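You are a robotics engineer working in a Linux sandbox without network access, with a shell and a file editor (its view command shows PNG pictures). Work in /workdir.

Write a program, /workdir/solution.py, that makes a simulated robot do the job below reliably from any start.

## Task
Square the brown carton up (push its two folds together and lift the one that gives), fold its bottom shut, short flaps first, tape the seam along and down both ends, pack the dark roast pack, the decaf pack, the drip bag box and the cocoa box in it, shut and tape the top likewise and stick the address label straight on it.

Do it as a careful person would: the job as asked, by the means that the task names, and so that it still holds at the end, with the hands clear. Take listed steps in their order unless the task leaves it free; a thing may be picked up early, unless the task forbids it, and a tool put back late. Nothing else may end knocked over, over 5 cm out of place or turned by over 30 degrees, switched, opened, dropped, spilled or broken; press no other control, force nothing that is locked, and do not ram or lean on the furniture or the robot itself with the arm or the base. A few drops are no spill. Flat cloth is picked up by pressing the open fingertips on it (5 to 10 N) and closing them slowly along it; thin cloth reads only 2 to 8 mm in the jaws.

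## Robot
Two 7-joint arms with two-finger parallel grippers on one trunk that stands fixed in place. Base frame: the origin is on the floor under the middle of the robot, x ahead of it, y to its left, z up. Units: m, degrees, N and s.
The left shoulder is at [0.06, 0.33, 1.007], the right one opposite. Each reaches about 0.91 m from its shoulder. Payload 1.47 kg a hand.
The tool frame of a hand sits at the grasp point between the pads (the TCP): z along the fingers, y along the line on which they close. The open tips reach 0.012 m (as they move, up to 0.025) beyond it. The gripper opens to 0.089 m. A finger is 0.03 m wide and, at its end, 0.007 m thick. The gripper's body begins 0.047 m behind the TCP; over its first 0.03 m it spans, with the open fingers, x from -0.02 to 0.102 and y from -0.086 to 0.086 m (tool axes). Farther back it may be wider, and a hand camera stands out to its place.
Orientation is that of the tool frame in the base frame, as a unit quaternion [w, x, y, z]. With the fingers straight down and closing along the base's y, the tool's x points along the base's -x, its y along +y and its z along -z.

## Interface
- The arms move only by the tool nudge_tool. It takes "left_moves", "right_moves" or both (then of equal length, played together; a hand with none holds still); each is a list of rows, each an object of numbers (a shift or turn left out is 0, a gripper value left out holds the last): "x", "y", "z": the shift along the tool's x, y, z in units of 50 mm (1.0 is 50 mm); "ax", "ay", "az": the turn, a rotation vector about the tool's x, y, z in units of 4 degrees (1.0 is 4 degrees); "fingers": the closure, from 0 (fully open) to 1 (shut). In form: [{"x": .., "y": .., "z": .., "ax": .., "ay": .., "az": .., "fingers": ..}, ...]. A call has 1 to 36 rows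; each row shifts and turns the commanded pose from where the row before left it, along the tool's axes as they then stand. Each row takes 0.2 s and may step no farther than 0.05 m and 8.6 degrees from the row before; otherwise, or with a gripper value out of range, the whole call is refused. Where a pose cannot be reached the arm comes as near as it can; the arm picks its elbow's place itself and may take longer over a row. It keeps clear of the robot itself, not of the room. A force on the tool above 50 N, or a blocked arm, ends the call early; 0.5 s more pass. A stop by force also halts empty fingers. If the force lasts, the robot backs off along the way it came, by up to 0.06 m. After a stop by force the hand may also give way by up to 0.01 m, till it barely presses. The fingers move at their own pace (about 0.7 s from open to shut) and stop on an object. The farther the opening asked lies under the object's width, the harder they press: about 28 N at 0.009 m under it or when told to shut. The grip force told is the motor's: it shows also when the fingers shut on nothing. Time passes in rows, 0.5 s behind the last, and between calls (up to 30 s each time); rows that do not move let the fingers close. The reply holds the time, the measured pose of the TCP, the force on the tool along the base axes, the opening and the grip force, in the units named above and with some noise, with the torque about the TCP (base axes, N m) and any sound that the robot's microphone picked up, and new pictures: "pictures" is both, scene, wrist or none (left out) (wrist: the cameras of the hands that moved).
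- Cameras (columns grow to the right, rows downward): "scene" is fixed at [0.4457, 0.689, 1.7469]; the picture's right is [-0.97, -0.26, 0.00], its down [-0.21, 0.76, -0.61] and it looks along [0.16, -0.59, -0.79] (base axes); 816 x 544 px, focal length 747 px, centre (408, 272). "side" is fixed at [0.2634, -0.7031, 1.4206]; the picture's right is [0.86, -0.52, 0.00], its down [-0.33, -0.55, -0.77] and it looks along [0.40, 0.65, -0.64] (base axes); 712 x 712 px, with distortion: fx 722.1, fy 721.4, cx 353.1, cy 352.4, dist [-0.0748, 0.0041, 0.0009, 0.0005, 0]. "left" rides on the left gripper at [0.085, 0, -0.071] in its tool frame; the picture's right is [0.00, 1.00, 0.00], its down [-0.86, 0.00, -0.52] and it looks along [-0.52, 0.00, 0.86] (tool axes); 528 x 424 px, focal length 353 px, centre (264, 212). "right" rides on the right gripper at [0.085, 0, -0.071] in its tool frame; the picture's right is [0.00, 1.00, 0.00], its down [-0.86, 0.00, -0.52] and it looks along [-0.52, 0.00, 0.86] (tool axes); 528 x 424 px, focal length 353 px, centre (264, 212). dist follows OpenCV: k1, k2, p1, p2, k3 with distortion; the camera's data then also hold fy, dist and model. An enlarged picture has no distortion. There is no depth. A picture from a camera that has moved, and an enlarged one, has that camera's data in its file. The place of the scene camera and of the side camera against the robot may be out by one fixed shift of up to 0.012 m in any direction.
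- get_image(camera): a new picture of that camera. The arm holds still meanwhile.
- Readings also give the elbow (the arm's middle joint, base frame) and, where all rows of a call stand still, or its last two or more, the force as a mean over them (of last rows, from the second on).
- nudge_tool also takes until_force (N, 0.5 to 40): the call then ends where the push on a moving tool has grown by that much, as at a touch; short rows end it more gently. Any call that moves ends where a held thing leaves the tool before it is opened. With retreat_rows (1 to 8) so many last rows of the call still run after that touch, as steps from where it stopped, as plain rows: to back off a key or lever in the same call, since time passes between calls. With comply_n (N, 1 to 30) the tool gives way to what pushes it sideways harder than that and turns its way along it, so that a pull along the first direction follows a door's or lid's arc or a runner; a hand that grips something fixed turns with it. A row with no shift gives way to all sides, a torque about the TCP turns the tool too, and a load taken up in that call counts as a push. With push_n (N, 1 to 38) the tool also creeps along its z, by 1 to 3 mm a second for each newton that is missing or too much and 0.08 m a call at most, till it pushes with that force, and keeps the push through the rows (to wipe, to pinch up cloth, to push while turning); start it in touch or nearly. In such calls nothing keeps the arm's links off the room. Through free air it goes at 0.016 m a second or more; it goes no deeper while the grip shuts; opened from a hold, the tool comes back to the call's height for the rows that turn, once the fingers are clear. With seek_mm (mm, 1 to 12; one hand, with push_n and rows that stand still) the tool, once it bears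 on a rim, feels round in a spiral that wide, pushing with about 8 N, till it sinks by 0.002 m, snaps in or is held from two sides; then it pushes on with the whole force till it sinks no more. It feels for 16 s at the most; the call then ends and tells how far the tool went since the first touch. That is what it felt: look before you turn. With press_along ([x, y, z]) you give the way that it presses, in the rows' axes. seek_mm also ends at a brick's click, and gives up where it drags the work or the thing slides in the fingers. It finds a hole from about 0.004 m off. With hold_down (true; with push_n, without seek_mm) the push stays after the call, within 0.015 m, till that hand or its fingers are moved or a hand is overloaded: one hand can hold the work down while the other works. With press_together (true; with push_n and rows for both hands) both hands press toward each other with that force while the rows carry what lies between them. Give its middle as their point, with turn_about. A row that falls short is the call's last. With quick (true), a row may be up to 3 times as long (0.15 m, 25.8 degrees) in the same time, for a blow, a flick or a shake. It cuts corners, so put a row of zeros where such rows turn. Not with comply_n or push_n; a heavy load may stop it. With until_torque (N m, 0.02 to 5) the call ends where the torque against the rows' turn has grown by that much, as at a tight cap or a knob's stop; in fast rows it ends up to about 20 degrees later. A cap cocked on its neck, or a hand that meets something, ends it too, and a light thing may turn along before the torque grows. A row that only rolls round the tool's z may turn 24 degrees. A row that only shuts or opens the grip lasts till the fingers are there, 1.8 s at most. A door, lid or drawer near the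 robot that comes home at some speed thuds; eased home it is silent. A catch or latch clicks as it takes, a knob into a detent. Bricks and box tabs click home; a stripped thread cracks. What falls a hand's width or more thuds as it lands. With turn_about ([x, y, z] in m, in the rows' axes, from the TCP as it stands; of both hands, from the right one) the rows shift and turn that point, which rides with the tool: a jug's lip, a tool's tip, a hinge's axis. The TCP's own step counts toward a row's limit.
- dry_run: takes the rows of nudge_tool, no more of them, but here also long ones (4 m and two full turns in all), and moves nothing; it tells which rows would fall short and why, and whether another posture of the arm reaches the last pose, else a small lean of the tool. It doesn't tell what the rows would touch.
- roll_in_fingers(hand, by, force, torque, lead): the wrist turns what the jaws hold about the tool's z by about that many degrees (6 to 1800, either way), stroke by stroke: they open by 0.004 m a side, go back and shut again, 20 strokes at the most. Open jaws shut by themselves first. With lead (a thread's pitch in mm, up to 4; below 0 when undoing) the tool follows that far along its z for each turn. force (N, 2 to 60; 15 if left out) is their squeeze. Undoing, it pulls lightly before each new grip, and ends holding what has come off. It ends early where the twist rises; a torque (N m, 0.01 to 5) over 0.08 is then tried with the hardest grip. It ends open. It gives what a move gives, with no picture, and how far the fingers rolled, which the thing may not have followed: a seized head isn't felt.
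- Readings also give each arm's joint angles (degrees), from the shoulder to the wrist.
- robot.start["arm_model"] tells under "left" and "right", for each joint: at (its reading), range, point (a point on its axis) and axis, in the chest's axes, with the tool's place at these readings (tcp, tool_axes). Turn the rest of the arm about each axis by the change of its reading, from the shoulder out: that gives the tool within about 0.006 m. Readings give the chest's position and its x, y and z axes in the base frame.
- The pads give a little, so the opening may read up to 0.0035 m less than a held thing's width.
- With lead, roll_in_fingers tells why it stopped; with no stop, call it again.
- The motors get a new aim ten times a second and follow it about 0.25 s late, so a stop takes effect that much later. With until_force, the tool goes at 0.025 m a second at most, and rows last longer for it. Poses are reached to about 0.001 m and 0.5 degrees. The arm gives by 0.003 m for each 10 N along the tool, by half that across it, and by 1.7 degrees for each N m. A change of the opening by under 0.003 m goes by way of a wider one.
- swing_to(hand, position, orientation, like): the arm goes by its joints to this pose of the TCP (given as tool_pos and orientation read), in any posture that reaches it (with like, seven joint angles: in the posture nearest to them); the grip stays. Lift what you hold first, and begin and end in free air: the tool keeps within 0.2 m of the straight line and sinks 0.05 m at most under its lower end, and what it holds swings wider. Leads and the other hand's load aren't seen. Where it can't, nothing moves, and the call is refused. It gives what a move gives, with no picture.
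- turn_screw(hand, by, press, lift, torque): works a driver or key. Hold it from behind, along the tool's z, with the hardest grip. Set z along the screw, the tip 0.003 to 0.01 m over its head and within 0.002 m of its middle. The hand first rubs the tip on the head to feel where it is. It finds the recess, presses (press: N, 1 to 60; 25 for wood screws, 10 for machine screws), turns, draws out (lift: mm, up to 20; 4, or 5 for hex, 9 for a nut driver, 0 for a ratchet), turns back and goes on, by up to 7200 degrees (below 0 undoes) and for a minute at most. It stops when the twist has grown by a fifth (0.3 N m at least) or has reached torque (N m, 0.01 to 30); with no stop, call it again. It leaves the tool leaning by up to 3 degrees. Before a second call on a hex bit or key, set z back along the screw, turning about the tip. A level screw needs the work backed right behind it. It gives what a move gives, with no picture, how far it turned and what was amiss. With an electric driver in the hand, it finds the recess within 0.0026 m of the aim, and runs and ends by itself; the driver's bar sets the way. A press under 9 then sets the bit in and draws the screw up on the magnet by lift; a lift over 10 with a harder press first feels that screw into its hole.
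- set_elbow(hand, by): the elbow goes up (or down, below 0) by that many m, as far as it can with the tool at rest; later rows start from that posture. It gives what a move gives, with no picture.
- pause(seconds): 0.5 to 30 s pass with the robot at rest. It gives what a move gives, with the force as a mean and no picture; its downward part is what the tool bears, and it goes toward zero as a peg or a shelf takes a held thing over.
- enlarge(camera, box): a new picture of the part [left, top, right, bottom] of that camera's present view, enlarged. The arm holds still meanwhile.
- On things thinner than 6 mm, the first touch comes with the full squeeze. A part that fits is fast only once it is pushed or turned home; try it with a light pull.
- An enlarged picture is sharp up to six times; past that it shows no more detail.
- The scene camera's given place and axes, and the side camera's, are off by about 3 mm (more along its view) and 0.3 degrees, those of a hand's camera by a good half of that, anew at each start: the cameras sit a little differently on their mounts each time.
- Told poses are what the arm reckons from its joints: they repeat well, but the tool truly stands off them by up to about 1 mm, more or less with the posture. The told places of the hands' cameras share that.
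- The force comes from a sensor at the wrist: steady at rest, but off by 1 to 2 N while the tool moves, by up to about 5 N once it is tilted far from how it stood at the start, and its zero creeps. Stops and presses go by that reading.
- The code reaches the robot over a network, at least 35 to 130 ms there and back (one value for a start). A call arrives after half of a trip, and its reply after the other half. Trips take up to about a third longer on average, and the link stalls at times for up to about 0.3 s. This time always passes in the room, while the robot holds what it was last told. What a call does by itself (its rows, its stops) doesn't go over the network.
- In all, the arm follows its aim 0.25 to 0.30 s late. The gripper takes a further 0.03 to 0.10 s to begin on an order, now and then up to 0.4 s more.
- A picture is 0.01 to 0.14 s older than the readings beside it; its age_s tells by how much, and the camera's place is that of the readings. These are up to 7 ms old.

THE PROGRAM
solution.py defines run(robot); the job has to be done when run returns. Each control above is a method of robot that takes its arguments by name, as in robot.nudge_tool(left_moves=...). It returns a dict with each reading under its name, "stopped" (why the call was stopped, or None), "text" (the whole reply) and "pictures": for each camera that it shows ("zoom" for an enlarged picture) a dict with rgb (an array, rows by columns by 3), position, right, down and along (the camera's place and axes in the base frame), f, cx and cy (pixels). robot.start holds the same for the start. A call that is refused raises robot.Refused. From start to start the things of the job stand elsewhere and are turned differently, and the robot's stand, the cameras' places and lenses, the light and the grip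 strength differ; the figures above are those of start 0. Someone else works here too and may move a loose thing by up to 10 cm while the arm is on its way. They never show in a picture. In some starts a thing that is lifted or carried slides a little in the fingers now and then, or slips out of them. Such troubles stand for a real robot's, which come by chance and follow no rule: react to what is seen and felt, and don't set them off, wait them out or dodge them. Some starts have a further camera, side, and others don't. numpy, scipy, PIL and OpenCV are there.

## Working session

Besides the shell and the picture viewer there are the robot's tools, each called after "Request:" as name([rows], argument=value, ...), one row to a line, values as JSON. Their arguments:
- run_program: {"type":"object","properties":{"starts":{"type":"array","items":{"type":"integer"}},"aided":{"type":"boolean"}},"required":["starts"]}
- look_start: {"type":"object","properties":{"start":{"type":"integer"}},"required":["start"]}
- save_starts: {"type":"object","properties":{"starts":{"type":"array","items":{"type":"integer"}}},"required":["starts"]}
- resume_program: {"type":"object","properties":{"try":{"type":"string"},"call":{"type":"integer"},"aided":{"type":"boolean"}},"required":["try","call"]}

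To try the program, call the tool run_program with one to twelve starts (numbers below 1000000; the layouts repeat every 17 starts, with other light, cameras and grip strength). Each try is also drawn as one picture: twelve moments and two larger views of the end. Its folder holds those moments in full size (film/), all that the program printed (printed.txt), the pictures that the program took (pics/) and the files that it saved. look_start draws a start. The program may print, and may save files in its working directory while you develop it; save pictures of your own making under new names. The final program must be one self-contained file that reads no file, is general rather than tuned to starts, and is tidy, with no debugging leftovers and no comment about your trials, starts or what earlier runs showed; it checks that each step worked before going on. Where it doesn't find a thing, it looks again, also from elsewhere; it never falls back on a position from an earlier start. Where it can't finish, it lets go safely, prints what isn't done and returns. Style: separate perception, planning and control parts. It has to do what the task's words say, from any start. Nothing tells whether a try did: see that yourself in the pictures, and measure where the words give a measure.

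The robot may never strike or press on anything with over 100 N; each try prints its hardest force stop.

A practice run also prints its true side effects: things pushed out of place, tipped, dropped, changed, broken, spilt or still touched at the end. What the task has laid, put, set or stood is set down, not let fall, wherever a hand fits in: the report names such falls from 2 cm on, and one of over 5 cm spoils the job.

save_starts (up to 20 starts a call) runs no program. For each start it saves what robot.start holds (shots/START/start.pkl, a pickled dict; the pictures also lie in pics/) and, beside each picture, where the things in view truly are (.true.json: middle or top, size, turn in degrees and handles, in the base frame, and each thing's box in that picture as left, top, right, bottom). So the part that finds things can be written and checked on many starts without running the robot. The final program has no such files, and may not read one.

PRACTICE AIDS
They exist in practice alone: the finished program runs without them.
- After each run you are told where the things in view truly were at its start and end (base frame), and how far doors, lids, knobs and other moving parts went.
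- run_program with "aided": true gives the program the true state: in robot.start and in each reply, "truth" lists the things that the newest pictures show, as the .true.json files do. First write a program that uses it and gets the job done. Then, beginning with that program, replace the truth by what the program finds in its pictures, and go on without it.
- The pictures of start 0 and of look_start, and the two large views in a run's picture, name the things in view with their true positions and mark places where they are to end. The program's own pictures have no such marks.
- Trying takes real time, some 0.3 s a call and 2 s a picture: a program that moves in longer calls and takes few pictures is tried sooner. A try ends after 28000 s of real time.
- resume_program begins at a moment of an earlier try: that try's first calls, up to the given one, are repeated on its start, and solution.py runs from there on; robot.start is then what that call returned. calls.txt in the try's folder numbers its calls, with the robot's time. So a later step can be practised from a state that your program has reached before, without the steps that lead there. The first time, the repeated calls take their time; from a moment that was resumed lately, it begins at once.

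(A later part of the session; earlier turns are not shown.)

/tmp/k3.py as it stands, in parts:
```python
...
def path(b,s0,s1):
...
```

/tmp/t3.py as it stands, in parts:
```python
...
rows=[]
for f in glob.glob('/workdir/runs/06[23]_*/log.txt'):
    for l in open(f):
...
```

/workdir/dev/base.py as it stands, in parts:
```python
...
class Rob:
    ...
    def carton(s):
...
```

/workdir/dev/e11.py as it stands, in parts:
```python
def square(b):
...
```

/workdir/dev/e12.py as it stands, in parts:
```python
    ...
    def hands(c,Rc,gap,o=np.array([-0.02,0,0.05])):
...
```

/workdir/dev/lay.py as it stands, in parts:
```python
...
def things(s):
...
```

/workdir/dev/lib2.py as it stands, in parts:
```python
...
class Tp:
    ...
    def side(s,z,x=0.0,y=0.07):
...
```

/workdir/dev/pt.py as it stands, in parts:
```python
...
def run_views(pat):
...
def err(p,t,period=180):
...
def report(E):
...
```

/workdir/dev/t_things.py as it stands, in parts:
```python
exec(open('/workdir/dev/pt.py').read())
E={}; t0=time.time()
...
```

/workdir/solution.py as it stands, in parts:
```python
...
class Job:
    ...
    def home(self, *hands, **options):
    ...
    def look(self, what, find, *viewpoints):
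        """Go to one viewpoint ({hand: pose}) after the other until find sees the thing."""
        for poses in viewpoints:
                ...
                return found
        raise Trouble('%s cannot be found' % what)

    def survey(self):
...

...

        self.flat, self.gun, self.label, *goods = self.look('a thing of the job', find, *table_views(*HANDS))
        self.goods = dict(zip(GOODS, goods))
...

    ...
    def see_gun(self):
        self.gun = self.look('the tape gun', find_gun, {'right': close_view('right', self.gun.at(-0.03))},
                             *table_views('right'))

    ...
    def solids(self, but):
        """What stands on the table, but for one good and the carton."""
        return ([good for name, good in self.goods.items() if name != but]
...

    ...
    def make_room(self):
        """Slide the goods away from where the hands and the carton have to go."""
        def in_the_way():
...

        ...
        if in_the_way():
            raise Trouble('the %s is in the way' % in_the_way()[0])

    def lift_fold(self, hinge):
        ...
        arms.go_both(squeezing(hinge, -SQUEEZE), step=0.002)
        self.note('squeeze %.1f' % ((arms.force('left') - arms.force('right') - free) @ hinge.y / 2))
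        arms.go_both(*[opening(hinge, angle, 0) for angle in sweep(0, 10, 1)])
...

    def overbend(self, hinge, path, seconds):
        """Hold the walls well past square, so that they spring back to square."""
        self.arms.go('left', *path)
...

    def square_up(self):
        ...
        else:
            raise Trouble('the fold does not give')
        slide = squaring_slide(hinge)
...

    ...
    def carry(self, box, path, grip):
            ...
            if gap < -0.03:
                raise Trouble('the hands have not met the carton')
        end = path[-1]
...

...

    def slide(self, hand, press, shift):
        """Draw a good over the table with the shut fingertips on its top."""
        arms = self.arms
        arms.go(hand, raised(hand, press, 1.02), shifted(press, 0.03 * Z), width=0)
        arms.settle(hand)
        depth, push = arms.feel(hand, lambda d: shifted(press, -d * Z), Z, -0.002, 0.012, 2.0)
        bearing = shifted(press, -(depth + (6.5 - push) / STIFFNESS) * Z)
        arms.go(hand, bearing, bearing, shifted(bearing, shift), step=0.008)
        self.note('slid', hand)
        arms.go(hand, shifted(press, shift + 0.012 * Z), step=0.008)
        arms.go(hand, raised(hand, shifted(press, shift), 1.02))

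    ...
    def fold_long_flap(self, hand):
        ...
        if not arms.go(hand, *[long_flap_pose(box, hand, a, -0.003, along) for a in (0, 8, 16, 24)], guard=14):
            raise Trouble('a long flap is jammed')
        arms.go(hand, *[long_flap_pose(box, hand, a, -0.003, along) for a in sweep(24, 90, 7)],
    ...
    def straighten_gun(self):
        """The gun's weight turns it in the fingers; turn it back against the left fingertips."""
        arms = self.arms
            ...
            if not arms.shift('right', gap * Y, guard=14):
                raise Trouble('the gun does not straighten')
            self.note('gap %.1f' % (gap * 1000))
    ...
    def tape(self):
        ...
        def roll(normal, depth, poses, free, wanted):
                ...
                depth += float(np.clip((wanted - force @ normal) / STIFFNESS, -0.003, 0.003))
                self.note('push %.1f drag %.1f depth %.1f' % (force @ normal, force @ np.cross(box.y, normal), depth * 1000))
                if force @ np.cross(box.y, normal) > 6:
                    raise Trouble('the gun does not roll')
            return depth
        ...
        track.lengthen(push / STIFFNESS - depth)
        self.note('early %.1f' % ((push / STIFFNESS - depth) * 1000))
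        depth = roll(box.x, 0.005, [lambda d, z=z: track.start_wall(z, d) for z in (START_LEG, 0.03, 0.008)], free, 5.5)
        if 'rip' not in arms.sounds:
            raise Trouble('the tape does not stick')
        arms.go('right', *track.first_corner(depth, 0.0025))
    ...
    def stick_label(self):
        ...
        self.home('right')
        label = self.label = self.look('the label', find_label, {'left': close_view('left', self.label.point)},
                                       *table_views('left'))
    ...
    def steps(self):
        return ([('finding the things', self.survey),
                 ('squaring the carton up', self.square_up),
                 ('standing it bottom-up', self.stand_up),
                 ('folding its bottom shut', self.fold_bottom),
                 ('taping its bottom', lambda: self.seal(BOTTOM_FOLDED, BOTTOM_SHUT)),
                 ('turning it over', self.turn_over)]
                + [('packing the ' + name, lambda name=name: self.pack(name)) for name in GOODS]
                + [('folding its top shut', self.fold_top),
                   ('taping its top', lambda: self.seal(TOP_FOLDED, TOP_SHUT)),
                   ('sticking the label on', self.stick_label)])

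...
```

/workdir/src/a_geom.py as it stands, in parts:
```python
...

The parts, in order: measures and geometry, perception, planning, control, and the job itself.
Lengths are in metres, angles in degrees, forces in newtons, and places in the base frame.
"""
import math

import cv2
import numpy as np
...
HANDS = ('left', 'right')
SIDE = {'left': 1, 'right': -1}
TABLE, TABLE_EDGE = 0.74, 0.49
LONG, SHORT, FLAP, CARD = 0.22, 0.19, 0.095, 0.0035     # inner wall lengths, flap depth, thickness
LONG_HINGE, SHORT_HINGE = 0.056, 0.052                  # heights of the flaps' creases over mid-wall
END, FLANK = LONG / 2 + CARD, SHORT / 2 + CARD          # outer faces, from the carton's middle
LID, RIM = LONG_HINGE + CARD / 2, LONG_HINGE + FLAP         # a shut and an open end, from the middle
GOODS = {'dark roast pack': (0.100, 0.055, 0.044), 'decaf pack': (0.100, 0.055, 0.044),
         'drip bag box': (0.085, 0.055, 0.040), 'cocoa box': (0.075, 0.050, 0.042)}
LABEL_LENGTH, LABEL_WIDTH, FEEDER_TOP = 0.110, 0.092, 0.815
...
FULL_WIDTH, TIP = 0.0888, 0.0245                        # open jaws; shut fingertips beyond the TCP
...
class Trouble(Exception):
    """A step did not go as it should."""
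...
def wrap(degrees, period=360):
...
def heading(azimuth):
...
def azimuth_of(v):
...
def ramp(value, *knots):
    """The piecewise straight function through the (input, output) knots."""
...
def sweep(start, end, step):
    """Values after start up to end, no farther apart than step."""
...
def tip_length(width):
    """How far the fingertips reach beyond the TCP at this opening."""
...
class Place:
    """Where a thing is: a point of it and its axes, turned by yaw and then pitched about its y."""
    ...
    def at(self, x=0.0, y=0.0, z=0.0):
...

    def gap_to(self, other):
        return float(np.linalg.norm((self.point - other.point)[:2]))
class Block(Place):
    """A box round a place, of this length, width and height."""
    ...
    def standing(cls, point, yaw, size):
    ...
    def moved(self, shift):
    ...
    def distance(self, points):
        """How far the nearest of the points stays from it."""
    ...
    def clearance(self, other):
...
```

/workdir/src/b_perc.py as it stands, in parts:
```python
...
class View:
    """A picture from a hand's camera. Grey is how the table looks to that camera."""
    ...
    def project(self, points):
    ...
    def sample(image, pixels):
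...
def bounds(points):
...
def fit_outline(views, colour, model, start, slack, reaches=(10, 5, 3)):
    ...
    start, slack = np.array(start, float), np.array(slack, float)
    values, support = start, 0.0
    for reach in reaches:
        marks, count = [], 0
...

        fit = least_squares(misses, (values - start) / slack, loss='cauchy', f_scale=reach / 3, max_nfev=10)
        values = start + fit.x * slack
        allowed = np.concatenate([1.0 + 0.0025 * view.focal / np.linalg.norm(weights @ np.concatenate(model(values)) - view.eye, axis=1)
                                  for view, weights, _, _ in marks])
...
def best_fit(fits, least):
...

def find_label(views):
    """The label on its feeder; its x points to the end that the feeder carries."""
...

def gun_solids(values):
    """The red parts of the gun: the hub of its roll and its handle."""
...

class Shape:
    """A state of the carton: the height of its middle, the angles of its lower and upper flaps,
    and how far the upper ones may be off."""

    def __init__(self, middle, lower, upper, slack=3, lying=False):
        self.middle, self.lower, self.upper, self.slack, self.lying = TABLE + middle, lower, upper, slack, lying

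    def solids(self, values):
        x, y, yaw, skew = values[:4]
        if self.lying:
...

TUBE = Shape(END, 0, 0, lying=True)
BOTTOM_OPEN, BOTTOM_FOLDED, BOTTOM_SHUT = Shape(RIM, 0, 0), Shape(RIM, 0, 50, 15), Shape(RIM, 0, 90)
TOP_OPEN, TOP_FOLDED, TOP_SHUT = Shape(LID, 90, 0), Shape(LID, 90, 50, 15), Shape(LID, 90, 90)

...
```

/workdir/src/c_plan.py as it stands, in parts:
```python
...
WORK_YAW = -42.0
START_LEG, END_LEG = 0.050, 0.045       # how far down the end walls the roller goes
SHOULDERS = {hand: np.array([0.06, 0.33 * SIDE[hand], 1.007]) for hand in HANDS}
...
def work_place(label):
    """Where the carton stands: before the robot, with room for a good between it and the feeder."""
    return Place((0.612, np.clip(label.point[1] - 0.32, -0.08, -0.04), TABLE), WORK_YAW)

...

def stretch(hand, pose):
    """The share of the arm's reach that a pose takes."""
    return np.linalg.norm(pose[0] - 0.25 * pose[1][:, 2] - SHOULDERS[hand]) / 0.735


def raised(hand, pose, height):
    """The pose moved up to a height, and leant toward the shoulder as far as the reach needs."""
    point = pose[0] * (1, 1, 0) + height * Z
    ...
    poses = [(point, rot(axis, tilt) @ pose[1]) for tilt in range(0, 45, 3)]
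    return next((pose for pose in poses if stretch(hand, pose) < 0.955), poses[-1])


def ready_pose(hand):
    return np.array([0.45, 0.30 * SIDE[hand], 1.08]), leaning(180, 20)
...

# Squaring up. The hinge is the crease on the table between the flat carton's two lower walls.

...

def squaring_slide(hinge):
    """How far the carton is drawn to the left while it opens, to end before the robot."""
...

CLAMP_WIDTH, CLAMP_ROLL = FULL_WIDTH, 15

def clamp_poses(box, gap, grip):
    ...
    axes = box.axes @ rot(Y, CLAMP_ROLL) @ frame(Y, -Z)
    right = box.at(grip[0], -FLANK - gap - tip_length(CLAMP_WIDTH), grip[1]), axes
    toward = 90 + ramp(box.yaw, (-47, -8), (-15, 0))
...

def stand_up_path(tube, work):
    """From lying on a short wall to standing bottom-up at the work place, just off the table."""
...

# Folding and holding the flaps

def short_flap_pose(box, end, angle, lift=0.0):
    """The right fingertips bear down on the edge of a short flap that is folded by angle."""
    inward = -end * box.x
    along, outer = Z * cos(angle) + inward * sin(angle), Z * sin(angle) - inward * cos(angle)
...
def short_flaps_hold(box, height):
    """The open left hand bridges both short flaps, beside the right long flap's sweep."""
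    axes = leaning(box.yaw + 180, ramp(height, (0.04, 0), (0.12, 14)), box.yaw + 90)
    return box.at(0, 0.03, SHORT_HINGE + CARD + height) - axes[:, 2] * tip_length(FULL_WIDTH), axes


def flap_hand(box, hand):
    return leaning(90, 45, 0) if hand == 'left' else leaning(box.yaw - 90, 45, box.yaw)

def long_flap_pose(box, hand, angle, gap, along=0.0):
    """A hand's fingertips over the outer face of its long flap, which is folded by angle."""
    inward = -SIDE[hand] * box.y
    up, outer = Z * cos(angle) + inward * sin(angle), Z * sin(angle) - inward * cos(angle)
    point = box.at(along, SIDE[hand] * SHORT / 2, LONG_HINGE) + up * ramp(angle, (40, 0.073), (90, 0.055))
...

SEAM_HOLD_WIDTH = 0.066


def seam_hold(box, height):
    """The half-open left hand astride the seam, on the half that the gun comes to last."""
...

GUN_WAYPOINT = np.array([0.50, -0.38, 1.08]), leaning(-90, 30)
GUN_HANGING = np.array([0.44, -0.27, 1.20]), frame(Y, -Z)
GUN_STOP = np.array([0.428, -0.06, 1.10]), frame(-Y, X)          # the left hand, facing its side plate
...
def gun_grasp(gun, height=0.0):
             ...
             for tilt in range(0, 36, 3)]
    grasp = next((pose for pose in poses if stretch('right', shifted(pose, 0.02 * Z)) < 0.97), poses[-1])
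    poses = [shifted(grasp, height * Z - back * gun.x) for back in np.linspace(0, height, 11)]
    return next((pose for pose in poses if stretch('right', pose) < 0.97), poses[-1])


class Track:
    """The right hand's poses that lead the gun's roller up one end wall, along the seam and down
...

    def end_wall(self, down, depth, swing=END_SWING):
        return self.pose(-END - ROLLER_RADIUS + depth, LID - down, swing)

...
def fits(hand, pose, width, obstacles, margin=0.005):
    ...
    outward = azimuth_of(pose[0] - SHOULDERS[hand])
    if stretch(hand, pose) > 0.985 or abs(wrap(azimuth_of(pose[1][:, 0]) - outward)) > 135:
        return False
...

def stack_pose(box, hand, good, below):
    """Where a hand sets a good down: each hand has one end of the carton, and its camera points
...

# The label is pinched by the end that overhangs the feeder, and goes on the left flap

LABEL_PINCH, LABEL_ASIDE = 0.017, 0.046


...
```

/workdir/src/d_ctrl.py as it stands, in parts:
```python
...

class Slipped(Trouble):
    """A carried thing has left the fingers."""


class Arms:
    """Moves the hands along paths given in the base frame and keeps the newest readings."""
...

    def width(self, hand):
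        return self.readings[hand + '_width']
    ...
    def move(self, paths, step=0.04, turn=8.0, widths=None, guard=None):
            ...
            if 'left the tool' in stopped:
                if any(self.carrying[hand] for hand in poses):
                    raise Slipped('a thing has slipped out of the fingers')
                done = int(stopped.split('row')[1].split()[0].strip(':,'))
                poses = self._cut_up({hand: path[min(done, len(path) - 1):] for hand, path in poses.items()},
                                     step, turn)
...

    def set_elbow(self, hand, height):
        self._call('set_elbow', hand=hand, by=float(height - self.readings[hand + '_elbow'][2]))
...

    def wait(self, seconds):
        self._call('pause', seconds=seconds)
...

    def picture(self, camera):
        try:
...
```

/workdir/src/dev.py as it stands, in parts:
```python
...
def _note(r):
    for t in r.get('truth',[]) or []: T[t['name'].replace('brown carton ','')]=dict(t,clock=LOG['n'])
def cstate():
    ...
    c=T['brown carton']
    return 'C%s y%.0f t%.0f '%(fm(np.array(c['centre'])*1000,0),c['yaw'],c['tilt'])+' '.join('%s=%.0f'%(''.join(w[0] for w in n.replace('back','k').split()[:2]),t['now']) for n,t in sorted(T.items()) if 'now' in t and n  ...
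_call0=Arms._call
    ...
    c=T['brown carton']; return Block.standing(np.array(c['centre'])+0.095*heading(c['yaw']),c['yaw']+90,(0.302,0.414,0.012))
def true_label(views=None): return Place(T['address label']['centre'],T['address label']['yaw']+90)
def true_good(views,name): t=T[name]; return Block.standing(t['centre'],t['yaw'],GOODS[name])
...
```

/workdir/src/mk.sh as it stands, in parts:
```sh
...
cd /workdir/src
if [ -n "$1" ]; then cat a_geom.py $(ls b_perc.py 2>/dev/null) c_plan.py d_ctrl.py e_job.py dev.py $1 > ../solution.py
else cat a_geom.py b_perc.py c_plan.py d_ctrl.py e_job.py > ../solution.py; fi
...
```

View /tmp/a.png

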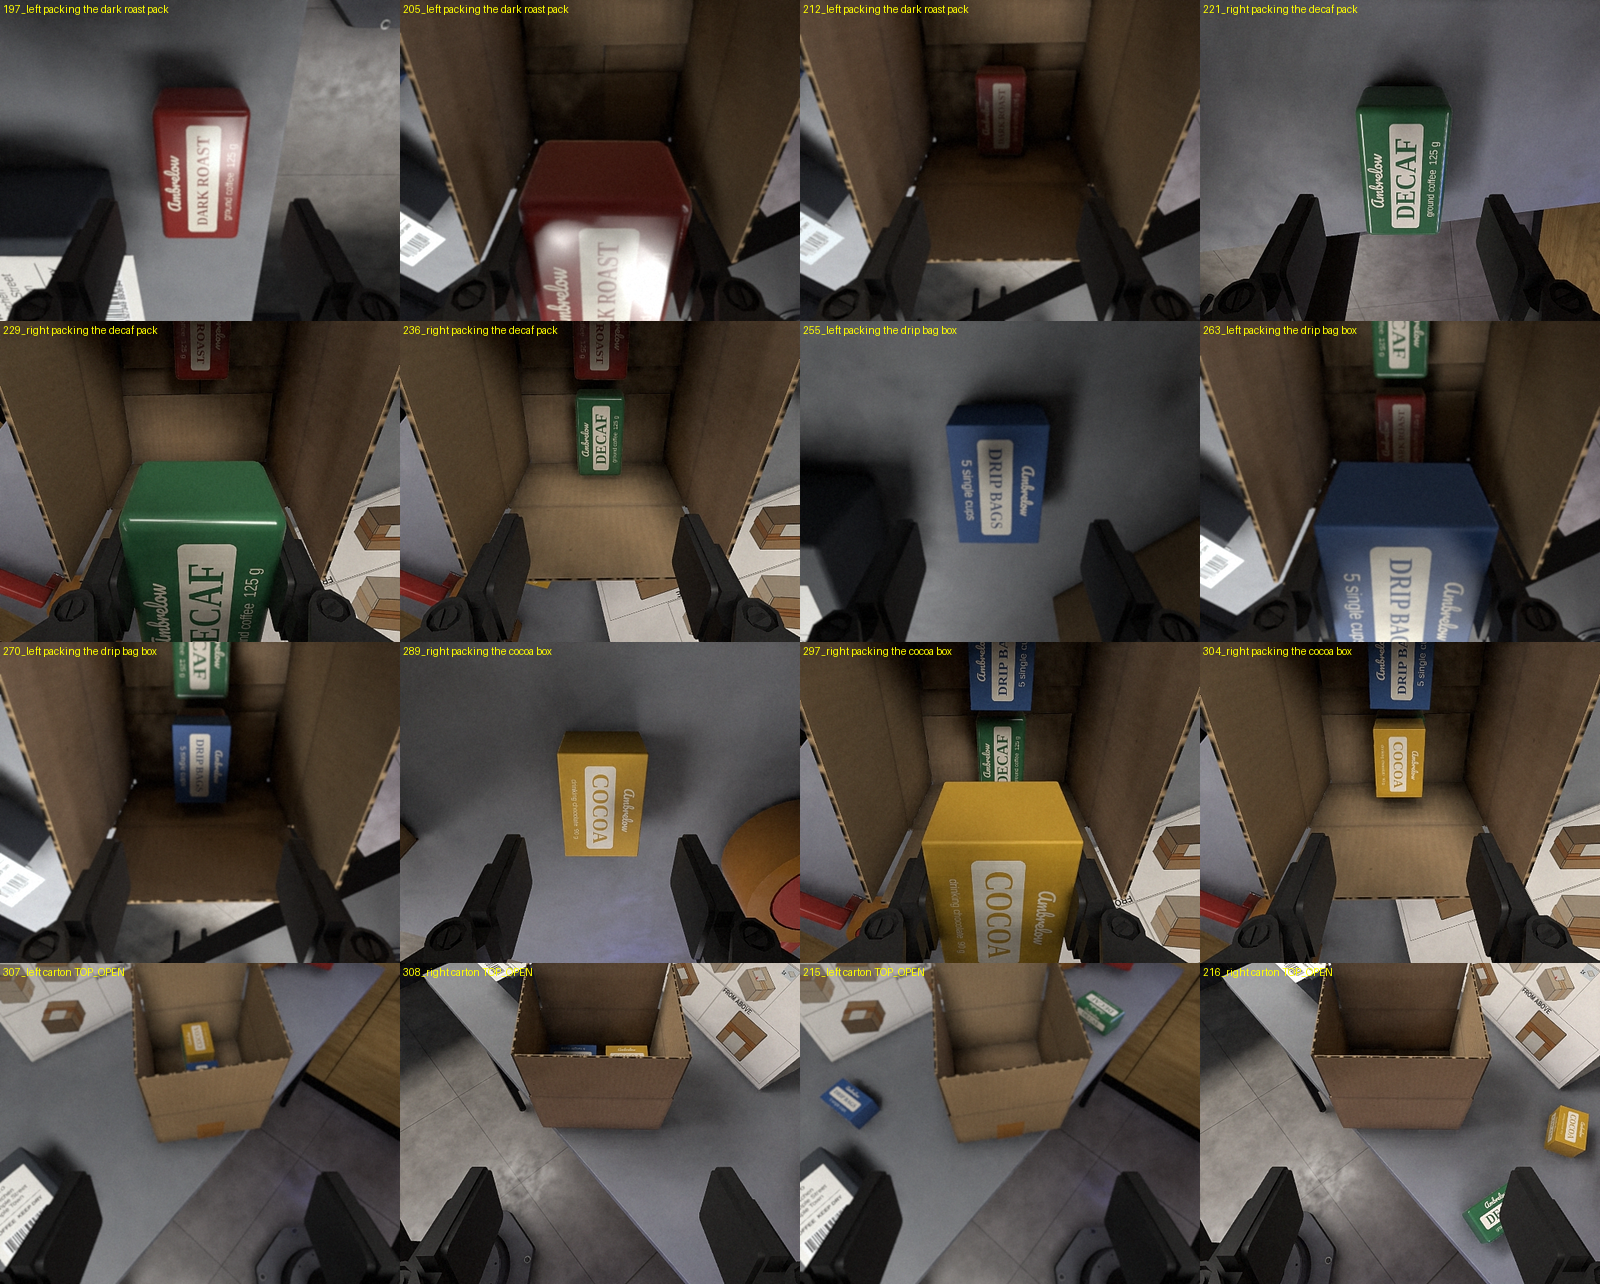

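```bash
cd /workdir/src; cp -r ../src ../src_063; python3 - <<'E'
s=open('b_perc.py').read()
old=s[s.index("def find_label(views):"):s.index("def gun_solids")]
new='''def find_label(views, height=FEEDER_TOP):
    """The label, lying level at this height; its x points away from the robot."""
    starts = [bounds(patch) for view in views for patch in view.patches('white', height, 0.007, 0.014)]
    label = best_fit(find_block(views, 'white', (LABEL_LENGTH, LABEL_WIDTH, 0.0004), height, starts), 0.6)
    return None if label is None else Place(label.point, wrap(label.yaw, 180))


'''
s=s.replace(old,new)
old=s[s.index("class Shape:"):s.index("    def solids(self, values):")]
new='''class Shape:
    """A state of the carton: the height of its middle, the angle of its lower flaps, those of the
    upper long and short ones, and how far these may be off."""

    def __init__(self, middle, lower, upper, slack, lying=False):
        self.middle, self.lower, self.lying = TABLE + middle, lower, lying
        self.upper, self.slack = np.repeat(upper, 2), np.repeat(slack, 2)

'''
s=s.replace(old,new)
old=s[s.index("TUBE = Shape("):]
new='''TUBE = Shape(END, 0, (0, 0), (1, 1), lying=True)
BOTTOM_OPEN, TOP_OPEN = Shape(RIM, 0, (0, 0), (2, 2)), Shape(LID, 90, (0, 0), (2, 2))
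BOTTOM_FOLDED, TOP_FOLDED = Shape(RIM, 0, (51, 89), (8, 0)), Shape(LID, 90, (51, 89), (8, 0))
BOTTOM_SHUT, TOP_SHUT = Shape(RIM, 0, (90, 90), (0, 0)), Shape(LID, 90, (90, 90), (0, 0))


class Carton(Place):
    """The carton as seen: skew is how far its walls are off square, and flaps holds the angle of
    the upper long flap on each hand's side."""

    def __init__(self, shape, values):
        super().__init__((*values[:2], shape.middle), values[2], -90 if shape.lying else 0)
        self.shape, self.values, self.skew, self.flaps = shape, values, values[3], dict(zip(HANDS, values[4:]))


def find_carton(views, guesses):
    """The carton, from guesses (shape, place) of which the first is the likeliest."""
    fits = []
    for shift in [0 * X] + [0.07 * heading(azimuth) for azimuth in range(0, 360, 60)]:
        for rank, (shape, near) in enumerate(guesses):
            values, support = fit_outline(views, 'carton', shape.solids, (*(near.point + shift)[:2], near.yaw, 0, *shape.upper),
                                          (0.05, 0.05, 20, 10, *shape.slack), (30, 16, 8, 4, 3))
            fits.append((Carton(shape, values), support - 0.08 * (rank > 0)))
        if best_fit(fits, 0.78) is not None:
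            break
    return best_fit(fits, 0.55)


def tape_contrast(view, start, end, across):
    """How much a strip differs in tint from the card on both sides of it, in its poorest third."""
    def tint(offset):
        logs = np.log(view.sample(view.rgb, view.project(np.linspace(start, end, 24) + offset * across)) + 0.02)
        return (logs - logs.mean(1, keepdims=True)).reshape(3, 8, 3).mean(1)

    return min(np.linalg.norm(tint(offset) - (tint(-0.045) + tint(0.045)) / 2, axis=1).min() for offset in (-0.008, 0.008))
'''
s=s.replace(old,new)
open('b_perc.py','w').write(s)
s=open('c_plan.py').read()
old=s[s.index("def stretch("):s.index("def raised(")]
new='''def stretch(hand, pose):
    """The share of the arm's reach that a pose takes."""
    x, y, z = (pose[0] - SHOULDERS[hand]) @ pose[1]
    return math.hypot(math.hypot(x, y) - 0.076, z - 0.247) / 0.648


'''
s=s.replace(old,new).replace("< 0.955)","< 0.975)").replace("0.02 * Z)) < 0.97)","0.02 * Z)) < 0.987)").replace("stretch('right', pose) < 0.97)","stretch('right', pose) < 0.987)").replace("stretch(hand, pose) > 0.985","stretch(hand, pose) > 0.994")
open('c_plan.py','w').write(s)
E
python3 /tmp/t3.py | tail -40 | head -12
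cat > /tmp/t5.py <<'E'
exec(open('/workdir/dev/pt.py').read())
np.set_printoptions(precision=2)
E={}
for r,D in run_views('06[23]_*'):
    for i,d in enumerate(D):
        if d['tag'].startswith('carton') and d['camera']=='right':
            nm=d['tag'].split()[1]; shape=globals()[nm]; T=d['T']; V=[D[i-1]['view'],d['view']]
            c=T['brown carton']
            if shape is TUBE:
                yaw=wrap(c['yaw']+90,180); t=Place(np.array(c['centre'])-0.0968*heading(yaw+90),yaw)
            else:
                yaw=-42+wrap(c['yaw']+42,180); t=Place((np.array(c['centre'])+T['back wall']['centre'])/2,yaw)
            g=Place(t.point+(0.008,-0.01,0),t.yaw+2)
            box=find_carton(V,[(shape,g)]); E.setdefault(nm,[]).append((r[-2:],err(box,t)))
            others=[s for s in('TUBE','BOTTOM_OPEN','BOTTOM_FOLDED','BOTTOM_SHUT','TOP_OPEN','TOP_FOLDED','TOP_SHUT') if s!=nm]
            if r[-2:] in('20',) and (nm,r) not in E.setdefault('_',set()):
                E['_'].add((nm,r)); print(nm,'%.2f'%SUP[0],[ (o,round(fit_outline(V,'carton',globals()[o].solids,(*g.point[:2],g.yaw,0,*globals()[o].upper),(0.05, 0.05, 20, 10, *globals()[o].slack), (30, 16, 8, 4, 3))[1],2)) for o in others])
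            if i+1<len(D) and D[i+1]['tag'].startswith('taping') and nm.endswith('SHUT'):
                a,b=D[i+1]['view'],D[i+2]['view']
                print(r,nm,np.array([tape_contrast(v,box.at(-0.1,0,LID),box.at(0.1,0,LID),box.y) for v in (a,b)]+[tape_contrast(v,box.at(e*END,0,LID-0.014),box.at(e*END,0,LID-0.038),box.y) for v,e in((a,-1),(b,1))]),
                  'none',np.array([tape_contrast(v,box.at(e*END,0,LID-0.074),box.at(e*END,0,LID-0.098),box.y) for v,e in((a,-1),(b,1))]))
            if i==len(D)-1 and nm=='TOP_SHUT':
                L=Place(T['address label']['centre'],T['address label']['yaw']+90)
                print('label',err(find_label(V,box.point[2]+LID),L),err(find_label(V[:1],box.point[2]+LID),L))
        if d['tag'].startswith('packing') and i+1<len(D) and D[i+1]['tag'].startswith('carton') and D[i-1]['tag']==d['tag']:
            n=d['tag'][12:]; t=Block(d['T'][n]['centre'],d['T'][n]['yaw'],GOODS[n])
            E.setdefault(n,[]).append((r[-2:],err(find_good([d['view']],n,t.moved((.004,.003,0)),(t.point[2]-t.size[2]/2,)),t)))
E.pop('_'); np.set_printoptions(precision=1); report(E)
E
python3 /tmp/t5.py
```

```text
/workdir/shots/2/start.pkl [0.0001, 0.0001, 1.0069] 
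/workdir/shots/5/start.pkl [0.0, -0.0001, 1.007] 
/workdir/shots/8/start.pkl [0.0001, 0.0002, 1.0071] 
{'at': [85.31, -33.4, -49.12, 118.4, -24.73, 85.51, -136.59], 'range': [[-175.0, 175.0], [-116.0, 118.0], [-175.0, 175.0], [-3.0, 181.0], [-175.0, 175.0], [-95.0, 178.0], [-175.0, 175.0]], 'point': [[0.06, 0.33, 0.0], [0.06, 0.33, 0.0], [0.0468, 0.4908, 0.2446], [0.0887, 0.4654, 0.2635], [0.3629, 0.2502, 0.3063], [0.3629, 0.2502, 0.3063], [0.418, 0.1981, 0.2091]], 'axis': [[0.0, 0.0, -1.0], [0.9966, 0.0818, 0.0], [0.0451, -0.5487, -0.8348], [0.6007, 0.6826, -0.4162], [-0.7236, 0.6856, 0.0801], [0.6878, 0.7259, 0.0008], [0.0008, -0.0018, 1.0]], 'slides': [False, False, False, False, False, False, False], 'tcp': [0.4179, 0.1984, 0.0593], 'tool_axes': [[-1.0, 0.0009, 0.0008], [0.0009, 1.0, 0.0018], [-0.0008, 0.0018, -1.0]]}
26 1.001 _start21 32 left [ 4. 55.  2. 26. 10. 99. -8.]
26 1.001 _start27 82 left [30. 56.  5. 26. -4. 97. 81.]
27 1.001 _start23 80 left [32. 54.  6. 27. -4. 93. 84.]
32 0.998 _start33 24 left [14. 70.  8. 32. -8. 78.  2.]
34 0.997 _start33 23 left [13. 70.  8. 34. -8. 76.  3.]
42 0.988 _start20 253 left [13. 62.  1. 42. -1. 76. 18.]
42 0.988 _start20 256 left [12. 65.  1. 42. -1. 73. 17.]
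43 0.986 _start20 277 right [  5.  62. -12.  43.  11.  75.  -3.]<string>:162: RuntimeWarning: invalid value encountered in divide
Traceback (most recent call last):
  File "/tmp/t5.py", line 14, in <module>
    box=find_carton(V,[(shape,g)]); E.setdefault(nm,[]).append((r[-2:],err(box,t)))
  File "<string>", line 291, in find_carton
  File "<string>", line 162, in fit_outline
ValueError: Initial guess is outside of provided bounds
```

```bash
cd /workdir/src; python3 - <<'E'
s=open('b_perc.py').read()
s=s.replace("    values, support = start, 0.0\n","    values, change, support = start, np.zeros(len(start)), 0.0\n")
s=s.replace("""        fit = least_squares(misses, (values - start) / slack, loss='cauchy', f_scale=reach / 3, max_nfev=10)
        values = start + fit.x * slack
""","""        fit = least_squares(misses, change, loss='cauchy', f_scale=reach / 3, max_nfev=10)
        values, change = start + fit.x * slack, fit.x
""")
open('b_perc.py','w').write(s)
E
time python3 /tmp/t5.py
```

```text
062_start18 BOTTOM_SHUT [0.71 0.16 0.58 0.13] none [0.   0.01]
062_start19 BOTTOM_SHUT [0.71 0.18 0.57 0.08] none [0.   0.01]
062_start22 BOTTOM_SHUT [0.74 0.21 0.59 0.08] none [0.   0.01]
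062_start33 BOTTOM_SHUT [0.71 0.14 0.58 0.07] none [0. 0.]
062_start7 BOTTOM_SHUT [0.76 0.1  0.62 0.18] none [0. 0.]
TUBE 0.94 [('BOTTOM_OPEN', 0.38), ('BOTTOM_FOLDED', 0.43), ('BOTTOM_SHUT', 0.38), ('TOP_OPEN', 0.61), ('TOP_FOLDED', 0.6), ('TOP_SHUT', 0.54)]
BOTTOM_OPEN 0.95 [('TUBE', 0.2), ('BOTTOM_FOLDED', 0.48), ('BOTTOM_SHUT', 0.36), ('TOP_OPEN', 0.47), ('TOP_FOLDED', 0.2), ('TOP_SHUT', 0.34)]
BOTTOM_FOLDED 0.84 [('TUBE', 0.43), ('BOTTOM_OPEN', 0.51), ('BOTTOM_SHUT', 0.77), ('TOP_OPEN', 0.82), ('TOP_FOLDED', 0.46), ('TOP_SHUT', 0.3)]
BOTTOM_SHUT 0.91 [('TUBE', 0.43), ('BOTTOM_OPEN', 0.54), ('BOTTOM_FOLDED', 0.85), ('TOP_OPEN', 0.87), ('TOP_FOLDED', 0.59), ('TOP_SHUT', 0.33)]
063_start20 BOTTOM_SHUT [0.74 0.15 0.57 0.07] none [0.   0.01]
TOP_OPEN 0.94 [('TUBE', 0.65), ('BOTTOM_OPEN', 0.53), ('BOTTOM_FOLDED', 0.72), ('BOTTOM_SHUT', 0.74), ('TOP_FOLDED', 0.54), ('TOP_SHUT', 0.37)]
TOP_FOLDED 0.90 [('TUBE', 0.43), ('BOTTOM_OPEN', 0.36), ('BOTTOM_FOLDED', 0.36), ('BOTTOM_SHUT', 0.34), ('TOP_OPEN', 0.64), ('TOP_SHUT', 0.84)]
TOP_SHUT 0.92 [('TUBE', 0.43), ('BOTTOM_OPEN', 0.41), ('BOTTOM_FOLDED', 0.35), ('BOTTOM_SHUT', 0.37), ('TOP_OPEN', 0.6), ('TOP_FOLDED', 0.7)]
063_start20 TOP_SHUT [0.72 0.21 0.61 0.16] none [0.51 0.41]
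label [ -1.34  -0.32   0.22 100.  ] [ -2.8   -1.06   0.1  100.  ]
063_start25 BOTTOM_SHUT [0.71 0.1  0.56 0.07] none [0. 0.]
063_start25 TOP_SHUT [0.73 0.14 0.6  0.18] none [0.54 0.42]
label [-1.39 -4.78  0.05 98.9 ] [ -1.4   -5.55  -0.03 100.  ]
063_start26 BOTTOM_SHUT [0.7  0.11 0.58 0.11] none [0. 0.]
TUBE                   n=11 fail=0 mean [-1.4 -0.8 -0.  86. ] sd [1.6 1.4 0.5 5.6] max [4.4 3.3 0.9] minsup 77 []
BOTTOM_OPEN            n=10 fail=0 mean [ 0.8  0.2  0.4 93.2] sd [1.6 1.1 0.5 2.5] max [3.7 2.4 1.2] minsup 88 []
BOTTOM_FOLDED          n=8 fail=0 mean [-0.3 -0.9  0.  88.2] sd [1.2 1.8 0.3 7.7] max [2.8 5.1 0.7] minsup 70 []
BOTTOM_SHUT            n=16 fail=0 mean [ 0.1 -0.8  0.2 89.5] sd [1.1 1.3 0.7 4.8] max [2.5 3.5 1.5] minsup 78 []
TOP_OPEN               n=14 fail=0 mean [ 0.9  0.1  0.9 92.8] sd [0.8 1.  0.4 1.5] max [2.2 2.  1.3] minsup 90 []
dark roast pack        n=3 fail=0 mean [ 1.2 -2.5  0.3 93.5] sd [1.2 3.3 0.3 0.8] max [2.4 6.  0.6] minsup 93 []
decaf pack             n=3 fail=0 mean [ 5.8 -0.3  0.  80.9] sd [6.8 0.8 0.3 1.7] max [12.6  0.9  0.4] minsup 79 []
drip bag box           n=3 fail=0 mean [ 0.4 -0.4  0.3 83.7] sd [0.7 2.8 0.2 4.2] max [1.4 4.4 0.6] minsup 78 []
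cocoa box              n=2 fail=0 mean [ -1.6   0.9   0.5 100. ] sd [0.7 0.7 0.  0. ] max [2.3 1.6 0.5] minsup 100 []
TOP_FOLDED             n=2 fail=0 mean [-0.4 -2.5  0.1 86.9] sd [1.4 2.4 0.5 2.7] max [1.8 4.9 0.6] minsup 84 []
TOP_SHUT               n=6 fail=0 mean [-0.6 -2.7  0.3 83.5] sd [0.9 2.1 0.3 6.3] max [1.4 4.9 0.7] minsup 73 []
real	0m16.949s
user	0m16.300s
sys	0m0.802s
```

```bash
cd /workdir/src; cat > e_job.py <<'E'


# ----------------------------------------------------------------------------------------------
# Looking: takes the cameras to their viewpoints and keeps what is known of the table
# ----------------------------------------------------------------------------------------------
class Scene:
    def __init__(self, arms):
        self.arms, self.greys = arms, {}
        self.flat = self.box = self.gun = self.label = self.work = None
        self.goods, self.hand_for, self.packed = {}, {}, []
        self.views = []

    def view(self, hand):
        view = View(self.arms.picture(hand), self.arms.width(hand), self.greys.get(hand))
        self.greys[hand] = view.grey
        return view

    def views_from(self, poses):
        self.arms.go_both(poses, widths=dict.fromkeys(poses, FULL_WIDTH))
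        self.views = [self.view(hand) for hand in poses]
        return self.views

    def look(self, what, find, *viewpoints):
        """Go to one viewpoint ({hand: pose}) after the other until find sees the thing."""
        for poses in viewpoints:
            found = find(self.views_from(poses))
            if found is not None:
                return found
        raise Trouble('%s cannot be found' % what)

    def see_all(self):
        views = []

        def find(new_views):
            views.extend(new_views)
            found = [find_flat(views), find_gun(views), find_label(views)] + [find_good(views, name) for name in GOODS]
            return None if None in found else found

        self.flat, self.gun, self.label, *goods = self.look('a thing of the job', find, *table_views(*HANDS))
        self.goods = dict(zip(GOODS, goods))
        self.hand_for, self.work = share_out(self.goods), work_place(self.label)

    def see_flat(self):
        self.flat = self.look('the flat carton', find_flat, *table_views(*HANDS, asides=(0.2, 0.3)))
        return self.flat

    def see_good(self, name):
        hand = self.hand_for[name]
        self.goods[name] = self.look('the ' + name, lambda views: find_good(views, name),
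                                     {hand: close_view(hand, self.goods[name].point)}, *table_views(*HANDS))
        return self.goods[name]

    def see_gun(self):
        self.gun = self.look('the tape gun', find_gun, {'right': close_view('right', self.gun.at(-0.03))},
                             *table_views('right'))
        return self.gun

    def see_label(self):
        self.label = self.look('the label', find_label, {'left': close_view('left', self.label.point)},
                               *table_views('left'))
        return self.label

    def see_carton(self, *guesses, hands=HANDS):
        """Guesses are (shape, place), the likeliest first."""
        shape, near = guesses[0]
        middle = near.point * (1, 1, 0) + shape.middle * Z
        self.box = self.look('the carton', lambda views: find_carton(views, guesses),
                             {hand: carton_view(hand, middle) for hand in hands}, *table_views(*hands))
        return self.box

    def solids(self, but):
        """What stands on the table, but for one good and the carton."""
        return ([good for name, good in self.goods.items() if name != but]
                + gun_blocks(self.gun) + [feeder_block(self.label)])


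# ----------------------------------------------------------------------------------------------
# The job
# ----------------------------------------------------------------------------------------------
class Step:
    """A step of the job: act makes one try at it, and done looks whether it has worked."""

    TRIES = 3

    def __init__(self, scene, text):
        self.scene, self.arms, self.text = scene, scene.arms, text

    def act(self):
        raise NotImplementedError

    def done(self):
        raise NotImplementedError

    def put_back(self):
        """Set down what a hand still carries."""

    def let_go(self):
        """Lift both hands clear, empty them and bring them home."""
        arms = self.arms
        arms.rebase()
        for hand in sorted(HANDS, key=lambda hand: -arms.aim[hand][0][2]):
            arms.go(hand, *lifting_clear(hand, arms.aim[hand]), step=0.02)
        if any(arms.carrying.values()):
            self.put_back()
        arms.home()

    def carry_out(self):
        for _ in range(self.TRIES):
            try:
                self.act()
            except Trouble as trouble:
                print('While %s: %s.' % (self.text, trouble))
                self.let_go()
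            if self.done():
                return
        raise Trouble('it has not worked in %d tries' % self.TRIES)

    def note(self, text, hand='right'):
        pass


class Survey(Step):
    def act(self):
        for hand in sorted(HANDS, key=lambda hand: SIDE[hand] * self.arms.aim[hand][0][1]):
            self.arms.swing(hand, table_view(hand), READY_POSTURE)
        self.scene.see_all()

    def done(self):
        return self.scene.work is not None


class Squaring(Step):
    TRIES = 4

    def __init__(self, scene):
        super().__init__(scene, 'squaring the carton up')
        self.hinge = None       # of the opened carton

    def act(self):
        if self.hinge is None:
            self.make_room()
            self.open_up(hinge_of_flat(self.scene.see_flat()))
        else:
            self.bend_again(self.scene.box)

    def done(self):
        if self.hinge is None:
            return False
        return -5 < self.scene.see_carton((TUBE, tube_on(self.hinge))).skew < 16

    def make_room(self):
        """Slide the goods away from where the hands and the carton have to go."""
        def in_the_way():
            return [name for name, good in scene.goods.items() if min(good.clearance(block) for block in room) < -0.002]

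        scene = self.scene
        room = work_room(scene.flat, scene.work, scene.gun)
        for _ in range(3):
            for name in in_the_way():
                good, hand = scene.see_good(name), scene.hand_for[name]
                slide = find_clearing(hand, good, scene.solids(name), scene.label, scene.flat, scene.work, room)
                if slide is not None and name in in_the_way():
                    self.arms.slide(hand, *slide)
                    scene.see_good(name)
        if in_the_way():
            raise Trouble('the %s is in the way' % in_the_way()[0])

    def lift_fold(self, hinge):
        """Push the folds together and begin to lift the left one."""
        arms = self.arms
        arms.go_both({hand: raised(hand, pose, 1.02) for hand, pose in squeezing(hinge, 0.02).items()},
                     squeezing(hinge, 0.012, 0.06), widths=dict.fromkeys(HANDS, 0))
        arms.settle()
        if not arms.go_both(squeezing(hinge, 0.01), guard=10):
            raise Trouble('there is no room beside the folds')
        free = arms.squeeze(hinge.y)
        arms.go_both(squeezing(hinge, -SQUEEZE), step=0.002)
        arms.go_both(*[opening(hinge, angle, 0) for angle in sweep(0, 10, 1)])
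        self.note('squeeze %.1f' % (arms.squeeze(hinge.y) - free))
        if arms.squeeze(hinge.y) - free < 8:
            raise Trouble('the fold does not give')

    def open_up(self, hinge):
        arms, slide = self.arms, squaring_slide(hinge)
        self.lift_fold(hinge)
        arms.go_both(*[opening(hinge, angle, slide) for angle in sweep(10, 96, 2.5)])
        arms.go('right', *[shifted(arms.aim['right'], up * Z - aside * hinge.y)
                           for aside, up in ((0.03, 0.01), (0.06, 0.08), (0.14, 0.22))], step=0.025)
        self.hinge = Place(hinge.at(0, slide), hinge.yaw)
        self.overbend([bending(self.hinge, angle, ramp(angle, (113, 0.222), (124, 0.2)), ramp(angle, (110, 0), (115, 0.004)))
                       for angle in sweep(96, OVERBEND, 2.5)], 15)

    def bend_again(self, tube):
        if tube.skew > 0:
            raise Trouble('the walls lean too far past square')
        self.hinge = hinge_of_tube(tube, 90 + tube.skew)
        self.arms.home()
        self.arms.go('left', shifted(bending(self.hinge, 75 + tube.skew), 0.08 * (Y + Z)), width=0)
        self.overbend([bending(self.hinge, angle) for angle in sweep(72 + tube.skew, OVERBEND, 3)], 12)

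    def overbend(self, path, seconds):
        """Hold the walls well past square, so that they spring back to square."""
        self.arms.go('left', *path)
        self.arms.wait(seconds)
        self.arms.go('left', *[bending(self.hinge, angle) for angle in sweep(OVERBEND, 62, 4)],
                     shifted(bending(self.hinge, 62), 0.08 * (Y + Z)))
        self.arms.home()


class Carrying(Step):
    """A step in which the carton is turned between both hands."""

    def clamp(self, box, grip):
        """Close in on the long walls; gives the gap that squeezes them firmly enough."""
        arms = self.arms
        arms.home()
        arms.go_both(clamp_approach(box, grip), clamp_poses(box, 0.02, grip), widths={'left': 0, 'right': FULL_WIDTH})
        arms.settle()
        free, gap = arms.squeeze(box.y), 0.002
        while gap > -0.03:
            arms.go_both(clamp_poses(box, gap, grip), step=0.006)
            squeeze = arms.squeeze(box.y) - free
            if squeeze > 9:
                return gap
            gap -= max(0.001, (10.5 - max(squeeze, 4)) / 1300)
        raise Trouble('the hands have not met the carton')

    def carry(self, box, path, grip):
        def follow(places, gap, **options):
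            self.arms.go_both(*[clamp_poses(place, gap, grip) for place in places], **options)

        gap, down = self.clamp(box, grip), set_down(path[-1])
        follow([box.lifted(0.012)] + path, gap, step=0.015, turn=6)
        follow([down.lifted(0.014)], gap, step=0.015)
        follow([down], gap, step=0.004)
        follow([down], gap + 0.014, step=0.004)
        self.arms.go_both(clamp_poses(down, 0.02, grip), clamp_approach(down, grip))
        self.arms.home()


class StandingUp(Carrying):
    def act(self):
        self.carry(self.scene.box, stand_up_path(self.scene.box, self.scene.work), (0.025, -0.01))

    def done(self):
        scene = self.scene
        return scene.see_carton((BOTTOM_OPEN, scene.work), (TUBE, scene.box), (TUBE, scene.work)).shape is BOTTOM_OPEN


class TurningOver(Carrying):
    def act(self):
        self.carry(self.scene.box, turn_over_path(self.scene.box, self.scene.work), (0, -0.02))

    def done(self):
        """The bottom's tape now shows at the foot of the near end wall."""
        scene = self.scene
        if tape_on_leg(scene.see_carton((TOP_OPEN, scene.work)), scene.views[0], -1, -1) > CLEAR_TAPE:
            return True
        if tape_on_seam(scene.see_carton((BOTTOM_SHUT, scene.box)), scene.views[0]) < CLEAR_TAPE:
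            raise Trouble('the carton lies on its side')
        return False


class Folding(Step):
    def __init__(self, scene, text, unfolded, folded):
        super().__init__(scene, text)
        self.unfolded, self.folded = unfolded, folded
        self.short_flaps_caught = False

    def act(self):
        arms, box = self.arms, self.scene.box
        if self.short_flaps_caught:
            arms.go('right', beside_long_flap(box, 'right'), width=0)
            self.fold_long_flap('right')
        else:
            self.fold_short_flaps()
        arms.go('left', beside_long_flap(box, 'left'), width=0)
        self.fold_long_flap('left')
        arms.wait(2)
        arms.go_both(*[{hand: long_flap_pose(box, hand, angle, gap) for hand in HANDS}
                       for angle, gap in [(angle, 0) for angle in sweep(96, 36, 12)] + [(25, 0.07)]])
        arms.home()

    def done(self):
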